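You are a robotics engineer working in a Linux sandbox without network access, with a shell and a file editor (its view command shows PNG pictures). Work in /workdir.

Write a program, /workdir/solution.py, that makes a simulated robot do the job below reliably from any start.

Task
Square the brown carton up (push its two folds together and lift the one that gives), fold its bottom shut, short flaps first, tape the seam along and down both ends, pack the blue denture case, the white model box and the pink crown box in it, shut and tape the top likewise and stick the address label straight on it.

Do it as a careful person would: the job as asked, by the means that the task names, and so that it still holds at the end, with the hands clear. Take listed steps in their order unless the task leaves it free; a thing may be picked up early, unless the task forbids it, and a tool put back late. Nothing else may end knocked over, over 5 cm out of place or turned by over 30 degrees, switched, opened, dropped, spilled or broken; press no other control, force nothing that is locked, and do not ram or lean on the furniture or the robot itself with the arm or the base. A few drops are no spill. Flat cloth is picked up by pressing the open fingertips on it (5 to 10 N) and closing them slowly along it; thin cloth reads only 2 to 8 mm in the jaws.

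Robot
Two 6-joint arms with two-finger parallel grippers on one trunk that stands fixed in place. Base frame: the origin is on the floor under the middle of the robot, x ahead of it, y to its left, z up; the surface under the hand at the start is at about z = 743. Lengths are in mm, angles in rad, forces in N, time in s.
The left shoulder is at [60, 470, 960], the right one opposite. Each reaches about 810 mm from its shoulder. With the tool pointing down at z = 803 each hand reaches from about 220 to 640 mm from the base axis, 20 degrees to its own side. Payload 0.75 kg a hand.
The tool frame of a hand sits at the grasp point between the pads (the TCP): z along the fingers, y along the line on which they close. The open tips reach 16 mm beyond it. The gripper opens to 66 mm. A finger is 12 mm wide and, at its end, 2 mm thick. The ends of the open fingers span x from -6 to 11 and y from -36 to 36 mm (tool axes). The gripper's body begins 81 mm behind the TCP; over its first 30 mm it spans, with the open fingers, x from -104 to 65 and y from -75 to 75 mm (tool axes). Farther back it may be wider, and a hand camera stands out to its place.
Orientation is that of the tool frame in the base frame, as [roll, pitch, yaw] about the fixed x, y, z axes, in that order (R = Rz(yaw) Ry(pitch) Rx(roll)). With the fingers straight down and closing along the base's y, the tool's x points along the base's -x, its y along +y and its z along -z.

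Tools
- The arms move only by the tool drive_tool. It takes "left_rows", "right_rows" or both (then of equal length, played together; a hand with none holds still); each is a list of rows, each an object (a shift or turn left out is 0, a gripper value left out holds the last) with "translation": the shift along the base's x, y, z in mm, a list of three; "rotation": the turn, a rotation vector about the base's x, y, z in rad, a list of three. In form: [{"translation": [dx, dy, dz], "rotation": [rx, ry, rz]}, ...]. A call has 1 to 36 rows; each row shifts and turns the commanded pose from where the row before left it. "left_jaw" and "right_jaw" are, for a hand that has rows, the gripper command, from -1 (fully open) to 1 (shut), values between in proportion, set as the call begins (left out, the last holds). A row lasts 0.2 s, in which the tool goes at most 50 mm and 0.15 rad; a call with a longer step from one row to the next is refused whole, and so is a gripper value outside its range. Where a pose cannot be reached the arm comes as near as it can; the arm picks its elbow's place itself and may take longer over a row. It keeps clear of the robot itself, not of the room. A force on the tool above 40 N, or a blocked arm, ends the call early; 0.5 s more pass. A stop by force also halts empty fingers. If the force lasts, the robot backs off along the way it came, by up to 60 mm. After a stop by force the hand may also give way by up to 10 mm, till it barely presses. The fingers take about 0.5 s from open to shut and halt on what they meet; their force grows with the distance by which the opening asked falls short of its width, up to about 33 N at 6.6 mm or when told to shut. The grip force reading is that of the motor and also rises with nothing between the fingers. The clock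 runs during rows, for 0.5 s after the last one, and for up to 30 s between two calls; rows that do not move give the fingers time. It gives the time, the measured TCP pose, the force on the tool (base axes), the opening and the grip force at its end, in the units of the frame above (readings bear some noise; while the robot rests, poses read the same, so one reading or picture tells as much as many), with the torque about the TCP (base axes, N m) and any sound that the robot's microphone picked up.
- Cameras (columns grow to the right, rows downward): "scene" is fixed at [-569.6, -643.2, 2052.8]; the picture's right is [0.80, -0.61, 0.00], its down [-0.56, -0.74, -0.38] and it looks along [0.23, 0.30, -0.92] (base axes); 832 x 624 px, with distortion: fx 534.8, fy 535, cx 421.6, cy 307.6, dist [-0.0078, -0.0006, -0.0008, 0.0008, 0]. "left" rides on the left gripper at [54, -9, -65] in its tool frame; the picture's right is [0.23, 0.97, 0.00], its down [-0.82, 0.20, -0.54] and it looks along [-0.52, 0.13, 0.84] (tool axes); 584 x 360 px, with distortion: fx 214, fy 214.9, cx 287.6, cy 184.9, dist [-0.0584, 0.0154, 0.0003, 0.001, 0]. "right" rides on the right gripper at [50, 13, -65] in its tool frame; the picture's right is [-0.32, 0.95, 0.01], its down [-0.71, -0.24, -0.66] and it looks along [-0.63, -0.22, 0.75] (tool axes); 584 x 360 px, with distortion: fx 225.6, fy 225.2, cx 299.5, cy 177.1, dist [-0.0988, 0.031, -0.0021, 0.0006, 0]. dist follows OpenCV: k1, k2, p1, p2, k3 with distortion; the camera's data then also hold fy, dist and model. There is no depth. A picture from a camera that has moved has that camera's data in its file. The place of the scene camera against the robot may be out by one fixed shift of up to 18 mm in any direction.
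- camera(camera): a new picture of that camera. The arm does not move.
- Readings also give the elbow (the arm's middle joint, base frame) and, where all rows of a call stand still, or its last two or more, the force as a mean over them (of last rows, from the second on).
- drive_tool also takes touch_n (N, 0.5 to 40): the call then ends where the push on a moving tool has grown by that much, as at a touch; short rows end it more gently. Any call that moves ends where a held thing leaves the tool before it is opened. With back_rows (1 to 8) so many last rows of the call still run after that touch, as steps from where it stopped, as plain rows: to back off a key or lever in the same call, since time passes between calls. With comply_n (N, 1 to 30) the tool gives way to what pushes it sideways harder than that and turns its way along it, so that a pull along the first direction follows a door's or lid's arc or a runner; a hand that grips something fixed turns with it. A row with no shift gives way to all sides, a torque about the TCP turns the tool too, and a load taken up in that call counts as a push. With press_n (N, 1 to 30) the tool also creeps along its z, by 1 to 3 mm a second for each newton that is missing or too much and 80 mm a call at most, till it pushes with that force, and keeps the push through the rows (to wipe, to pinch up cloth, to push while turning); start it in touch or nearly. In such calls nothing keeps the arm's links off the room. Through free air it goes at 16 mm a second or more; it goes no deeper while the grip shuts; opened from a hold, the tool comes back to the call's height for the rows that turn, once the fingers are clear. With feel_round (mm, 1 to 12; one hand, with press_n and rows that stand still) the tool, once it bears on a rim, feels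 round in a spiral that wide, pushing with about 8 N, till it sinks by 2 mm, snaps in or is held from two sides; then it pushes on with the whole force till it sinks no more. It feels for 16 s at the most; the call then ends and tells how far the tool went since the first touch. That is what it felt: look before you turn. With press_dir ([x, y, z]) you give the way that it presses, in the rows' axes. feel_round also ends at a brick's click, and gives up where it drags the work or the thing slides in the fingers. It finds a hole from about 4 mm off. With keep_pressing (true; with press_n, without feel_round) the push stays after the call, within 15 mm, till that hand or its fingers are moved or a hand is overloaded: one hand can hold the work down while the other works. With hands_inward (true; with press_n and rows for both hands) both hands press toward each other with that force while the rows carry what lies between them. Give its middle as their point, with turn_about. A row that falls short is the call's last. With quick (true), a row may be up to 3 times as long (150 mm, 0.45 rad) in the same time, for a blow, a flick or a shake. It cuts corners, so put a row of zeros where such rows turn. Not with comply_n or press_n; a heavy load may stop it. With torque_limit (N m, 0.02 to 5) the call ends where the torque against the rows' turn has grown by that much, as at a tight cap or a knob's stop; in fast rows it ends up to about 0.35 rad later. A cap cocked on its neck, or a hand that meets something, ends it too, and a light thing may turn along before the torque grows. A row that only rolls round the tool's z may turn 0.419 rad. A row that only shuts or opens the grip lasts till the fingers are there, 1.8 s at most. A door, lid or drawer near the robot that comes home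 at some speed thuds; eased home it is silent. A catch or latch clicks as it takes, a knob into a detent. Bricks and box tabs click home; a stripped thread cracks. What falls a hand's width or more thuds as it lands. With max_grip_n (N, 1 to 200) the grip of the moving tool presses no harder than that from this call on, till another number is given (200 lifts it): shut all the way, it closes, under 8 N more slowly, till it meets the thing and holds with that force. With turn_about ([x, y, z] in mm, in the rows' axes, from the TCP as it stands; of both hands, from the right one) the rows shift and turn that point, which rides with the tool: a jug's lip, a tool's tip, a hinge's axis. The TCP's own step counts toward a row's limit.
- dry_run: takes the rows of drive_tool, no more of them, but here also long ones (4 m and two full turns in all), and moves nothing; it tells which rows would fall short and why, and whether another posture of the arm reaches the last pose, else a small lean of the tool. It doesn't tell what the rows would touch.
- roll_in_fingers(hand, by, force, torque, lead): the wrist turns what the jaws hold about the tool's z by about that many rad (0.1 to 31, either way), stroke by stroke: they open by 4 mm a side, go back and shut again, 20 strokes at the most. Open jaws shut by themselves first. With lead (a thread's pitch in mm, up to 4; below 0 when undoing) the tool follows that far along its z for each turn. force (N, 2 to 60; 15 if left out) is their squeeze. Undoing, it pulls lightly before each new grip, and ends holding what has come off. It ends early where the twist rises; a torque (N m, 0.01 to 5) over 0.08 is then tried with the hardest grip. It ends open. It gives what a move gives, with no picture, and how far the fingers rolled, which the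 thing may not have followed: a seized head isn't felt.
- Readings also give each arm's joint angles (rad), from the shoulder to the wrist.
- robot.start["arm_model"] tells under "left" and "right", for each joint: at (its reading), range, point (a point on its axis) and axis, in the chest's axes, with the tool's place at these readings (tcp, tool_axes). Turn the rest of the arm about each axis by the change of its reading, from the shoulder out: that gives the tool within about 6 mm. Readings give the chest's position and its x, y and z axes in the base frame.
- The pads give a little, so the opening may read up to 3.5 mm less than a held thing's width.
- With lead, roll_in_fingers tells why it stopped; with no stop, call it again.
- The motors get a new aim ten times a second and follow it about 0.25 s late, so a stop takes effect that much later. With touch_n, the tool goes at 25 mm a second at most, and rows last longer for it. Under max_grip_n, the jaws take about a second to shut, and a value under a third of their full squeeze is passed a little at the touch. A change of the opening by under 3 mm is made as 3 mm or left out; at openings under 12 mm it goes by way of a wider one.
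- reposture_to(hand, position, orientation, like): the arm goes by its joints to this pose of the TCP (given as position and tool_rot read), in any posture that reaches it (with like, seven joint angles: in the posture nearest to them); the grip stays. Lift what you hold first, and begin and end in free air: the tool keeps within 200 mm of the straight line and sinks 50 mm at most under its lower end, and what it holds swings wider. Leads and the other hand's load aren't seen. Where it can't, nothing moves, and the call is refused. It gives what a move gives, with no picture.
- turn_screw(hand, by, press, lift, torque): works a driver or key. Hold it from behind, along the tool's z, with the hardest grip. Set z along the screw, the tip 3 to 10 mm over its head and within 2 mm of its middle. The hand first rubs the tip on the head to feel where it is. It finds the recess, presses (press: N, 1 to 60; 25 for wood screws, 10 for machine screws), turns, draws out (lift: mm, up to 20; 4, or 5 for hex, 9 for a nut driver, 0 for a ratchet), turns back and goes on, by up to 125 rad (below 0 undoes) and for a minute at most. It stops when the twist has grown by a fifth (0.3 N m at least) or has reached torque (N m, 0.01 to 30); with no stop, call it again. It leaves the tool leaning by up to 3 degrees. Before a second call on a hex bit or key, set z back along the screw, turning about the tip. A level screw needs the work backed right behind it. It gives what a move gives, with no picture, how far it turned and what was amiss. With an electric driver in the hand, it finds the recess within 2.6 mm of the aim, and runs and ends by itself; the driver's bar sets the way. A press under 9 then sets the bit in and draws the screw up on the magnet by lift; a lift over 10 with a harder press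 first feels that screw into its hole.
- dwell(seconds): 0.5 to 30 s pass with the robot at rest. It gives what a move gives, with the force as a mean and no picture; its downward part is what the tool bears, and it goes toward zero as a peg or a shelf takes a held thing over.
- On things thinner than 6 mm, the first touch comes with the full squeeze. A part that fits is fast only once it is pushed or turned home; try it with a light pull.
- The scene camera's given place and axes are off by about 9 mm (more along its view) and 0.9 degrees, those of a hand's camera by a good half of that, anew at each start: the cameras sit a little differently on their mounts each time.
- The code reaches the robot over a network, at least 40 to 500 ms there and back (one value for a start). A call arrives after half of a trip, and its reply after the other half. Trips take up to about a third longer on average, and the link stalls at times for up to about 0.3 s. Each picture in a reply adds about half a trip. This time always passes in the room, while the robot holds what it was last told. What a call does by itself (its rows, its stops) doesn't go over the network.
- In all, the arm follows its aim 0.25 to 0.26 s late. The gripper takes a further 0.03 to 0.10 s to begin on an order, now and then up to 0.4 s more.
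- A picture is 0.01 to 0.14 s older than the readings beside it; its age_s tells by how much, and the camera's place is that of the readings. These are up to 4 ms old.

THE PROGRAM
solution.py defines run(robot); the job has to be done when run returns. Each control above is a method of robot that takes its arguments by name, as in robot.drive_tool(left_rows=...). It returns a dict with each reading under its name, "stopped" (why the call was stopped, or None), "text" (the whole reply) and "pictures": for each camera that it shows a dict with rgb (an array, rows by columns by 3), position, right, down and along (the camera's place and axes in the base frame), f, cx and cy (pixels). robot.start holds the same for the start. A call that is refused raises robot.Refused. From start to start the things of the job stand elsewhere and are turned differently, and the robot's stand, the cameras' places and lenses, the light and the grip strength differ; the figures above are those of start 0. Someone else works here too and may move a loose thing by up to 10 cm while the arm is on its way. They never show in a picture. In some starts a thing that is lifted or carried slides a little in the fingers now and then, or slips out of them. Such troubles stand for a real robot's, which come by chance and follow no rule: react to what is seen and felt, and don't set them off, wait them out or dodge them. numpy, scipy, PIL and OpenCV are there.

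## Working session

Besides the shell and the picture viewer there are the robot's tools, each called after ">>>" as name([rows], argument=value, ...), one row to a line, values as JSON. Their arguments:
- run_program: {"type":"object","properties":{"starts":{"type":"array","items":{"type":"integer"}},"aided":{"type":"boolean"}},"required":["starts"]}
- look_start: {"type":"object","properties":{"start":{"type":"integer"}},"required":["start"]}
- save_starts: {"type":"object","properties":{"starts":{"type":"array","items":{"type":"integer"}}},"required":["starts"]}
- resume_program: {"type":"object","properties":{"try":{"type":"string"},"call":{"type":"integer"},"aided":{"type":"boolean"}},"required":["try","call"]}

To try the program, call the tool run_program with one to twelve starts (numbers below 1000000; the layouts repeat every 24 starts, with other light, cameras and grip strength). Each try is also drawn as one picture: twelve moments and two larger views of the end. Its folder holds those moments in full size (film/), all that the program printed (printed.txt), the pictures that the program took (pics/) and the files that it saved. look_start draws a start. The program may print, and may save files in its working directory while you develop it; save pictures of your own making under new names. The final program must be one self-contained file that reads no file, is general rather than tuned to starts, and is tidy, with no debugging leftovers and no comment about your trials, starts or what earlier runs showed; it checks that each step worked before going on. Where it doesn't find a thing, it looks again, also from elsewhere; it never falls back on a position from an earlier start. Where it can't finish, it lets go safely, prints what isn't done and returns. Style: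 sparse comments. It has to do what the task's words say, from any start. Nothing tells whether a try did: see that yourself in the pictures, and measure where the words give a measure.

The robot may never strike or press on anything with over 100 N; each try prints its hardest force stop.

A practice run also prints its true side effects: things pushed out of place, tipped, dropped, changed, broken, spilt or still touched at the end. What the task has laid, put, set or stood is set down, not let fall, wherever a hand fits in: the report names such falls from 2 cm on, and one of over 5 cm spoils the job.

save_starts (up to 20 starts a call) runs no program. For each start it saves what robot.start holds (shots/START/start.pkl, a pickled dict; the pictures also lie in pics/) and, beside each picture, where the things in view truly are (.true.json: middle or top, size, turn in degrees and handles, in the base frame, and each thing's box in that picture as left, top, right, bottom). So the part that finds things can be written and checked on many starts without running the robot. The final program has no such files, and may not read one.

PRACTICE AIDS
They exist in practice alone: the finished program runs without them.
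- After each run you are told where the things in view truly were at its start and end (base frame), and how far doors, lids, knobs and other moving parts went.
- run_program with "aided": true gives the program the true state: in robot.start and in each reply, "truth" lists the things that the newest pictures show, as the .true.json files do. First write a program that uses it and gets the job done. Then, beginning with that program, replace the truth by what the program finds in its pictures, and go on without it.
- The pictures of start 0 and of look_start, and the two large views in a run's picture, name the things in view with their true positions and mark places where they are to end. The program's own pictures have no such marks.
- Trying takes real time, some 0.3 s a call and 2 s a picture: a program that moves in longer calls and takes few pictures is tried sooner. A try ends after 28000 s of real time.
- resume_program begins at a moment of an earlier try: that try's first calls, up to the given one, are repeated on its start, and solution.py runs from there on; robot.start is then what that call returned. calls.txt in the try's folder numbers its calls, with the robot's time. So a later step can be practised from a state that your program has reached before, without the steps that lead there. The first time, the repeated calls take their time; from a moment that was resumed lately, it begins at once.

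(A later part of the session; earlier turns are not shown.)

```bash
cd /workdir && ls && wc -l src/*.py && cat mk.sh
```

```text
__pycache__
an1.py
an2.py
an3.py
data
dry.py
ed.py
env.py
exp
join.py
last.sh
lay.py
mk.sh
mont.py
old
ortho.py
pics
plot.py
prep.py
prep2.py
reach1.py
runs
sat.py
shots
solution.py
src
start0
t1.py
t2.py
v
  185 src/a_geom.py
  330 src/b_arm.py
   99 src/base0.py
  176 src/c_view.py
  122 src/d_fit.py
  147 src/e_things.py
  136 src/f_bench.py
  127 src/g_square.py
  150 src/h_fold.py
   23 src/i_tape.py
   18 src/y_job.py
   63 src/z_dev.py
 1576 total
#!/bin/sh
# mk.sh [exp]: builds solution.py from src/[a-y]_*.py (+ dev harness and an experiment)
cd /workdir; cat src/[a-y]_*.py > solution.py
[ -n "$1" ] && cat src/z_dev.py exp/$1.py >> solution.py
python3 -m py_compile solution.py
```

```bash
cd /workdir && cat src/a_geom.py src/b_arm.py
```

```text
"""Sets up a flat carton, tapes its bottom, packs three things, tapes its top and labels it."""
import itertools
from functools import cached_property

import cv2
import numpy as np
from scipy import ndimage, sparse
from scipy.sparse.csgraph import connected_components, shortest_path
from scipy.spatial import ConvexHull
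from scipy.spatial.distance import cdist
from scipy.spatial.transform import Rotation

rad, deg, norm = np.radians, np.degrees, np.linalg.norm


class Failed(Exception):
    """A step did not work out."""


# ---------------------------------------------------------------- geometry

def vec(*v):
    return np.array(v, float)


EX, EY, UP = np.eye(3)
NONE = np.zeros(3)
CORNERS = vec(*itertools.product((-1, 1), repeat=3))


def unit(v):
    v = np.asarray(v, float)
    return v / np.maximum(norm(v, axis=-1, keepdims=True), 1e-12)


def sind(a):
    return np.sin(rad(a))


def cosd(a):
    return np.cos(rad(a))


def wrap(a, period=2 * np.pi):
    return (a + period / 2) % period - period / 2


def rx(degrees):
    c, s = cosd(degrees), sind(degrees)
    return np.array([[1, 0, 0], [0, c, -s], [0, s, c]])


def ry(degrees):
    c, s = cosd(degrees), sind(degrees)
    return np.array([[c, 0, s], [0, 1, 0], [-s, 0, c]])


def rz(degrees):
    c, s = cosd(degrees), sind(degrees)
    return np.array([[c, -s, 0], [s, c, 0], [0, 0, 1]])


def turn(v):
    return cv2.Rodrigues(np.asarray(v, float))[0]


def turn_of(R):
    return Rotation.from_matrix(R).as_rotvec()


def heading(v):
    return deg(np.arctan2(v[1], v[0]))


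class Pose:
    def __init__(self, p=NONE, R=None):
        self.p = np.array(p, float)
        self.R = np.eye(3) if R is None else R

    def __matmul__(self, other):
        if isinstance(other, Pose):
            return Pose(self.p + self.R @ other.p, self.R @ other.R)
        if isinstance(other, Block):
            return type(other)(self @ other.pose, other.size)
        return np.asarray(other, float) @ self.R.T + self.p

    def inv(self):
        return Pose(-self.R.T @ self.p, self.R.T)

    def shifted(self, d):
        return Pose(self.p + d, self.R)

    def raised(self, d):
        return self.shifted(UP * d)

    def ahead(self, d):
        return self.shifted(self.R[:, 2] * d)

    def toward(self, other, t):
        return Pose(self.p + t * (other.p - self.p), turn(t * turn_of(other.R @ self.R.T)) @ self.R)

    def angle_to(self, other):
        return np.arccos(np.clip(((self.R * other.R).sum() - 1) / 2, -1, 1))

    def steps_to(self, other, step, spin):
        return int(max(norm(other.p - self.p) / step, self.angle_to(other) / spin)) + 1

    @property
    def yaw(self):
        return heading(self.R[:, 0])


class Block:
    def __init__(self, pose, size):
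        self.pose, self.size = pose, np.array(size, float)

    @property
    def corners(self):
        return self.pose @ (CORNERS * self.size / 2)

    def distance(self, points):
        d = abs((points - self.pose.p) @ self.pose.R) - self.size / 2
        return norm(np.maximum(d, 0), axis=-1) + np.minimum(d.max(-1), 0)

    def edges(self, step):
        """Samples of the edges: place (in half sizes), direction, and the normal where it is only an outline."""
        return np.array([(np.roll((t, a, b), axis), np.roll(EX, axis), NONE)
                         for axis, length in enumerate(self.size) for a in (-1, 1) for b in (-1, 1)
                         for t in np.linspace(-1, 1, int(length / step) + 2)[1:-1]]).reshape(-1, 3, 3)

    def crossings(self, eye, rays):
        return (vec(-1, 1)[:, None, None] * (self.size / 2 - 0.2) - eye) / (rays + 1e-9)

    def hides(self, eye, points):
        t = self.crossings((eye - self.pose.p) @ self.pose.R, (points - eye) @ self.pose.R)
        return np.maximum(t.min(0).max(-1), 0) < np.minimum(t.max(0).min(-1), 1)


class Drum(Block):
    def edges(self, step):
        rims = [(R[:, 0] + UP * end, R[:, 1], NONE) for R in map(rz, range(0, 360, 12)) for end in (-1, 1)]
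        return np.array(rims + [(R[:, 0] + UP * t, UP, R[:, 0]) for R in map(rz, range(0, 360, 15))
                                for t in np.linspace(-0.8, 0.8, 6)])

    def crossings(self, eye, rays):
        a, b = (rays[:, :2] ** 2).sum(1) + 1e-9, rays[:, :2] @ eye[:2]
        root = np.sqrt(np.maximum(b * b - a * (eye[:2] @ eye[:2] - (0.49 * self.size[0]) ** 2), 0))
        return np.stack([np.array([-b - root, root - b]) / a, super().crossings(eye, rays)[..., 2]], -1)


def span(low, high):
    return Block(Pose((vec(*low) + high) / 2), vec(*high) - low)


def clearance(balls, things):
    """The least gap between each set of balls (rows of x, y, z, radius) and blocks or other balls."""
    balls = np.asarray(balls)
    flat = balls.reshape(-1, 4)
    gaps = [t.distance(flat[:, :3]) if isinstance(t, Block) else (cdist(flat[:, :3], t[:, :3]) - t[:, 3]).min(1, initial=999)
            for t in things]
    return (np.min(gaps, axis=0) - flat[:, 3]).reshape(balls.shape[:-1]).min(-1)


def carried(pose, balls):
    return np.column_stack([pose @ balls[:, :3], balls[:, 3]])


def filled(poses, step=60, spin=0.35):
    """The poses with further ones between them."""
    out = poses[:1]
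    for a, b in zip(poses, poses[1:]):
        n = a.steps_to(b, step, spin)
        out += [a.toward(b, i / n) for i in range(1, n)] + [b]
    return out


def pointing(tilt, bearing=0, roll=0):
    """A tool that points down, tilted toward a bearing, with its camera on the lower side unless rolled."""
    return rz(bearing) @ ry(180 - tilt) @ rz(roll)


def tip_at(point, R, across=2.5):
    return Pose(np.asarray(point, float) - R @ vec(across, 0, 16), R)


# ---------------------------------------------------------------- arms

UPPER, FORE, HAND, KINK = 305.85, 300.0, 199.7, 0.196
Q_MIN = vec(-3.05, -1.81, 0.25, -3.05, -1.83, -3.05)
Q_MAX = vec(3.05, 1.22, 3.0, 3.05, 2.19, 3.05)
FRICTION = rad([0.2, 0.65, 0.48, 0.15, 0.12, 0.3])
STIFFNESS = vec(55, 265, 227, 100, 150, 15) * 1000
SHOULDER, OPEN = vec(60, 470, 960), 66.0
CAMERA = vec(52, 0, -65)
FINGER = vec((2, 2, 11, 5), (1, 4, 0, 8), (-1, 7, -15, 12), (-12, 11, -35, 13), (6, 11, -35, 13), (-20, 13, -55, 14),
             (8, 13, -55, 14))
PALM = vec(*[(-7, y, -86, 21) for y in range(-56, 57, 28)], (0, 0, -115, 26), (0, 0, -148, 42), (0, 0, -200, 33),
           (52, 0, -78, 18), (-88, 0, -113, 28), (-50, 0, -118, 14))
NO_LOAD = np.zeros((0, 4))


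class Arm:
    """One arm. Poses and joints are true ones: the readings plus the calibrated joint offsets."""

    def __init__(self, name, reading):
        self.name = name
        self.side = 1 if name == 'left' else -1
        self.shoulder = SHOULDER * (1, self.side, 1)
        self.signs = vec(-self.side, 1, 1, -self.side, 1, -self.side)
        self.offset, self.seat, self.eye = np.zeros(6), NONE, Pose()
        self.gap, self.load, self.weight = OPEN, NO_LOAD, 0
        self.read(reading)
        self.restart()
        self.aim = self.fk(self.q - self.sag(self.q))

    def adjust(self, offset, seat, eye):
        shift = seat - self.seat
        self.shoulder, self.raw, self.aim = self.shoulder + shift, self.raw.shifted(shift), self.aim.shifted(shift)
        self.goal_q = self.goal_q + offset - self.offset
        self.offset, self.seat, self.eye = offset, seat, eye

    def chain(self, q):
        a = deg(q)
        base = rz(a[0])
        elbow = self.shoulder + base @ vec(np.sin(q[1] + KINK), 0, np.cos(q[1] + KINK)) * UPPER
        fore = base @ ry(a[1] + a[2]) @ rz(a[3])
        wrist = elbow + fore[:, 2] * FORE
        R = fore @ ry(a[4]) @ rz(a[5])
        points = np.array([self.shoulder, self.shoulder, elbow, wrist, wrist, wrist])
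        hinges = np.array([UP, base[:, 1], base[:, 1], fore[:, 2], fore[:, 1], R[:, 2]])
        return Pose(wrist + R[:, 2] * HAND, R), points, hinges

    def fk(self, q):
        return self.chain(q)[0]

    def ik(self, pose, near=None):
        w = pose.p - pose.R[:, 2] * HAND - self.shoulder
        c = (w @ w - UPPER ** 2 - FORE ** 2) / (2 * UPPER * FORE)
        bend = np.arccos(min(max(c, -1), 1)) - max(c - 1, 0)
        lean = np.arctan2(np.hypot(w[0], w[1]), w[2]) - np.arctan2(FORE * np.sin(bend), UPPER + FORE * np.cos(bend))
        waist = np.arctan2(w[1], w[0])
        M = (rz(deg(waist)) @ ry(deg(lean + bend))).T @ pose.R
        both = [vec(waist, lean - KINK, bend + KINK, np.arctan2(s * M[1, 2], s * M[0, 2]),
                    s * np.arccos(min(max(M[2, 2], -1), 1)), np.arctan2(s * M[2, 1], -s * M[2, 0])) for s in (1, -1)]
        if near is None:
            return both
        return min((near + wrap(q - near) for q in both), key=lambda q: norm(q - near))

    def room(self, q):
        """The least distance of a joint from its limit, or of the hand from the forearm."""
        folded = max(1.85 - abs(q[4]), np.cos(q[5]) * np.sign(q[4]) + 0.5)
        return min(((q - self.offset - Q_MIN) * (1, 1, 0.3, 1, 1, 1)).min(), (Q_MAX - q + self.offset).min(), folded)

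    def balls(self, q, gap=None):
        pose, points, _ = self.chain(q)
        finger = FINGER + vec(0, (max(self.gap, self.width) if gap is None else gap) / 2, 0, 0)
        upper = points[1] + np.arange(4)[:, None] / 4 * (points[2] - points[1])
        fore = points[2] + np.arange(8)[:, None] / 7 * (points[3] - points[2])
        return np.vstack([carried(pose, np.vstack([finger, finger * vec(1, -1, 1, 1), PALM, self.load])),
                          np.column_stack([np.vstack([upper, fore]), np.full(12, 33)])])

    def plan(self, poses, things=(), gap=None):
        """The better way through the poses: its margin (mm) to things, limits and wrist flips, and its postures."""
        poses = filled(poses)
        allowed = [2.5 * a.angle_to(b) + norm(b.p - a.p) / 150 for a, b in zip(poses, poses[1:])]
        found = []
        for q in self.ik(poses[0]):
            track = [q]
            for pose in poses[1:]:
                track.append(self.ik(pose, track[-1]))
            flip = (abs(np.diff(track, axis=0))[:, 3] - allowed).max(initial=0)
            margin = min(100 * min(map(self.room, track)), 40 - 60 * flip)
            found.append((min(margin, 25) - norm(q - self.goal_q), margin, track))
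        _, margin, track = max(found, key=lambda f: f[0])
        if margin <= 0:
            return margin - 100, track
        if things:
            margin = min(margin, clearance([self.balls(q, gap) for q in track], things).min())
        return margin, track

    def sag(self, q):
        pose, points, hinges = self.chain(q)
        hand = pose.R[:, 2] - 0.12 * pose.R[:, 0]
        fore = hand + hinges[3]
        levers = np.array([hand, fore + 2.4 * unit(points[2] - points[1]), fore, hand, hand, hand])
        return rad(vec(0, 0.42, 0.42, 0.47, 0.2, 0.6)) * (np.cross(UP, levers) * hinges).sum(1)

    def give(self, q, force):
        pose, points, hinges = self.chain(q)
        return np.cross(hinges, pose.p - points) @ force / STIFFNESS

    def spring(self, q, force):
        return self.fk(q + self.give(q, force)).p - self.fk(q).p

    def read(self, reading):
        get = lambda key: np.array(reading[f'{self.name}_{key}'], float)
        self.raw = Pose(get('position') + self.seat, Rotation.from_euler('xyz', get('tool_rot')).as_matrix())
        self.raw_q = np.delete(get('joint angles'), 2) * self.signs
        self.force, self.width = get('wrist_force'), float(get('grip_width'))

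    @property
    def q(self):
        return self.raw_q + self.offset

    @property
    def pose(self):
        return self.fk(self.q) @ self.fk(self.raw_q).inv() @ self.raw

    @property
    def goal(self):
        return self.fk(self.goal_q)

    @property
    def lag(self):
        return self.goal.p - self.pose.p

    def restart(self):
        self.aim, self.goal_q = self.raw, self.q
        self.way, self.trim, self.push = np.zeros(6), np.zeros(6), NONE

    def want(self, q, push):
        """The command that brings the joints to q, with allowance for sag, friction and the wanted push."""
        step = q - self.goal_q
        self.way = np.clip(self.way + (step + self.give(q, push - self.push)) / rad(0.15), -1, 1)
        self.trim *= np.exp(-norm(step[:3]) / 0.6)
        self.goal_q, self.push = q, push
        extra = self.way * FRICTION + self.trim + self.give(q, push + UP * self.weight) - self.sag(q)
        return np.clip(q - self.offset + extra, Q_MIN - 0.02, Q_MAX + 0.02)

    def row(self, q, push):
        aim = self.fk(self.want(q, push))
        shift, spin = aim.p - self.aim.p, turn_of(aim.R @ self.aim.R.T)
        part = min(1, 49.5 / max(norm(shift), 1e-9), 0.148 / max(norm(spin), 1e-9))
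        self.aim = self.aim.toward(aim, part)
        return {'translation': (shift * part).tolist(), 'rotation': (spin * part).tolist()}

    def correct(self):
        miss = self.goal_q - self.q
        far = abs(miss) > rad(vec(0.07, 0.07, 0.1, 0.15, 0.15, 0.4))
        way = np.where(far, np.sign(miss), self.way)
        self.trim += np.where(far, np.clip(miss, -0.05, 0.05), 0) - 0.15 * (way - self.way) * FRICTION
        self.way = way


def between(a, b, fine=1.0):
    """Postures from a (left out) to b, a row apart."""
    d = abs(b - a)
    rows = int(fine * max(d @ vec(600, 600, 450, 150, 200, 0) / 55, d.sum() / 0.2, d.max() / 0.12)) + 1
    return list(np.linspace(a, b, rows + 1)[1:])


class Rig:
    """Moves the two arms and keeps them clear of the known things."""

    def __init__(self, robot):
        self.robot = robot
        self.left, self.right = self.arms = [Arm(name, robot.start) for name in ('left', 'right')]
        self.stopped, self.heard = None, ''
        self.things = {'stand': [span((-200, -600, 0), (155, 600, 833))]}

    def other(self, arm):
        return self.right if arm is self.left else self.left

    def around(self, *but):
        return [thing for name, things in self.things.items() if name not in but for thing in things]

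    def play(self, tracks, pushes=None, gaps=None, hold=0, **options):
        """Runs the arms along lists of postures. Tells whether they got through."""
        pushes, gaps = pushes or {}, gaps or {}
        arms = [a for a in self.arms if a in tracks or a in gaps or a in pushes]
        rows = max([len(t) for t in tracks.values()] + [1]) + hold
        for arm, gap in gaps.items():
            arm.gap = gap
            options[arm.name + '_jaw'] = float(np.clip(1 - 2 * gap / OPEN, -1, 1))
        before = {a: a.push for a in arms}
        for first in range(0, rows, 36):
            for arm in arms:
                track = tracks.get(arm) or [arm.goal_q]
                change = pushes.get(arm, before[arm]) - before[arm]
                options[arm.name + '_rows'] = [
                    arm.row(track[min(i, len(track) - 1)], before[arm] + change * min(1, (i + 1) / min(3, rows)))
                    for i in range(first, min(first + 36, rows))]
            if not self.note(self.robot.drive_tool(**options), arms):
                return False
        return True

    def note(self, reply, moved):
        self.stopped = reply['stopped'] or ('out of reach' if 'out of reach' in reply['text'] else None)
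        self.heard += ''.join(line for line in reply['text'].splitlines() if line.startswith('heard'))
        for arm in self.arms:
            arm.read(reply)
        if self.stopped:
            for arm in moved:
                arm.restart()
        return not self.stopped

    def move(self, ways, step=35, spin=0.11, **options):
        """Takes each arm along straight lines through its poses, in step with the other."""
        ways = {a: [a.goal] + (w if isinstance(w, list) else [w]) for a, w in ways.items()}
        tracks = {a: [] for a in ways}
        for leg in range(1, max(len(w) for w in ways.values())):
            ends = {a: w[leg - 1:leg + 1] for a, w in ways.items() if leg < len(w)}
            rows = max(a.steps_to(b, step, spin) for a, b in ends.values())
            for (arm, (a, b)), i in itertools.product(ends.items(), range(rows)):
                last = (tracks[arm] or [arm.goal_q])[-1]
                q = arm.ik(a.toward(b, (i + 1) / rows), last)
                if arm.room(q) < min(-0.04, arm.room(last)):
                    raise Failed(f'the {arm.name} arm does not reach {b.p.round()}')
                tracks[arm].append(q)
        return self.play(tracks, **options)

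    def route(self, arm, goal):
        """A chain of postures to the goal that stays clear of the things and of the other arm."""
        things = self.around() + [self.other(arm).balls(self.other(arm).q)]
        ends = [arm.goal_q, goal]
        at_ends = clearance([arm.balls(q) for q in ends], things)

        def free(qs):
            need = np.minimum((at_ends - 3 + 40 * cdist(qs, ends)).min(1), 18)
            return (clearance([arm.balls(q) for q in qs], things) > need).all() and min(map(arm.room, qs)) > -0.1

        if free(between(*ends, 2)):
            return ends
        random = np.random.default_rng(0)
        nodes = [arm.ik(arm.fk(q).ahead(-back).raised(up), q)
                 for q in ends for back, up in ((0, 70), (0, 160), (70, 0), (70, 90))]
        nodes += [q - vec(0, up, 0, 0, 0, 0) for q in ends + [sum(ends) / 2] for up in (0.15, 0.4)]
        for spread in (0, 0.25, 0.6):
            nodes += [q + spread * (random.normal(size=6) - vec(0, 1, 0, 0, 0, 0)) for q in np.linspace(*ends, 25) if spread]
            usable = ends + [q for q in nodes if free([q])]
            cost, sound = cdist(usable, usable, w=vec(4, 4, 3, 1, 1, 0.5)) + 0.2, set()
            while (before := shortest_path(cost, indices=0, return_predecessors=True)[1])[1] >= 0:
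                chain = [1]
                while chain[0]:
                    chain.insert(0, before[chain[0]])
                for i, j in zip(chain, chain[1:]):
                    if (i, j) not in sound and not free(between(usable[i], usable[j], 2)):
                        cost[i, j] = cost[j, i] = np.inf
                        break
                    sound.add((i, j))
                else:
                    return [usable[i] for i in chain]
        raise Failed(f'no free way for the {arm.name} arm')

    def hop(self, arm, q, splits=3):
        """Takes the arm by its joints through postures with a straight wrist."""
        start = arm.goal_q
        want = arm.want(q, NONE)
        aim = arm.fk(want)
        try:
            reply = self.robot.reposture_to(hand=arm.name, position=aim.p.tolist(),
                                            orientation=Rotation.from_matrix(aim.R).as_euler('xyz').tolist(),
                                            like=np.insert(want * arm.signs, 2, 0).tolist())
        except self.robot.Refused:
            arm.goal_q = start
            if not splits:
                return self.play({arm: between(start, q)})
            return self.hop(arm, (start + q) / 2, splits - 1) and self.hop(arm, q, splits - 1)
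        arm.aim = aim
        return self.note(reply, [arm])

    def go(self, arm, goal, gap=None):
        """Takes an arm through free air to a posture."""
        gaps = {} if gap in (None, arm.gap) else {arm: gap}
        arm.gap = gaps.get(arm, arm.gap)
        for _ in range(3):
            chain = self.route(arm, goal)
            track = chain[:1] + [q for a, b in zip(chain, chain[1:]) for q in between(a, b)]
            for straight, group in itertools.groupby(zip(track, track[1:]), lambda s: min(abs(s[0][4]), abs(s[1][4])) < 0.2):
                part = [b for _, b in group]
                if straight:
                    stops = [q for q in part[:-1] if any(np.allclose(q, c) for c in chain)] + part[-1:]
                    through = (not gaps or self.jaws(gaps)) and all(self.hop(arm, q) for q in stops)
                else:
                    through = self.play({arm: part}, pushes={arm: NONE}, gaps=gaps, hold=3 * (bool(gaps) and len(part) < 4))
                gaps = {}
                if not through:
                    break
            if norm(arm.pose.p - arm.fk(goal).p) < 25 and abs(arm.q - goal).max() < 0.8 and not self.stopped:
                return
        raise Failed(f'the {arm.name} arm was held up on its way')

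    def reach(self, ways, gap=None):
        """Takes each arm to the first of its poses, in a posture that suits the others."""
        plans = {arm: arm.plan(poses) for arm, poses in ways.items()}
        for arm, (_, track) in plans.items():
            if min(map(arm.room, track)) < -0.03:
                raise Failed(f'the work is out of reach of the {arm.name} arm')
        for arm, (_, track) in plans.items():
            self.go(arm, track[0], gap)

    def lift(self, height, *arms):
        """Raises the hands, and draws them back where they would get out of reach."""
        ways = {}
        for arm in arms or self.arms:
            options = [arm.goal.shifted(height * (UP + k * unit(arm.shoulder - arm.goal.p) * (1, 1, 0))) for k in (0, 0.3, 0.6)]
            ways[arm] = max(options, key=lambda pose: min(arm.room(arm.ik(pose, arm.goal_q)), 0.03))
        return self.move(ways, 20, pushes=dict.fromkeys(ways, NONE))

    def settle(self, *arms, within=1.2, tries=3):
        for _ in range(tries):
            off = [a for a in arms if norm(a.lag) > within or a.pose.angle_to(a.goal) > 0.01 * within]
            if not off:
                break
            for arm in off:
                arm.correct()
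            self.play({a: [a.goal_q] for a in off})

    def jaws(self, gaps, hold=3, **options):
        return self.play({}, gaps=gaps, hold=hold, **options)

    def press(self, pushes, hold=2):
        return self.play({}, pushes=pushes, hold=hold)
```

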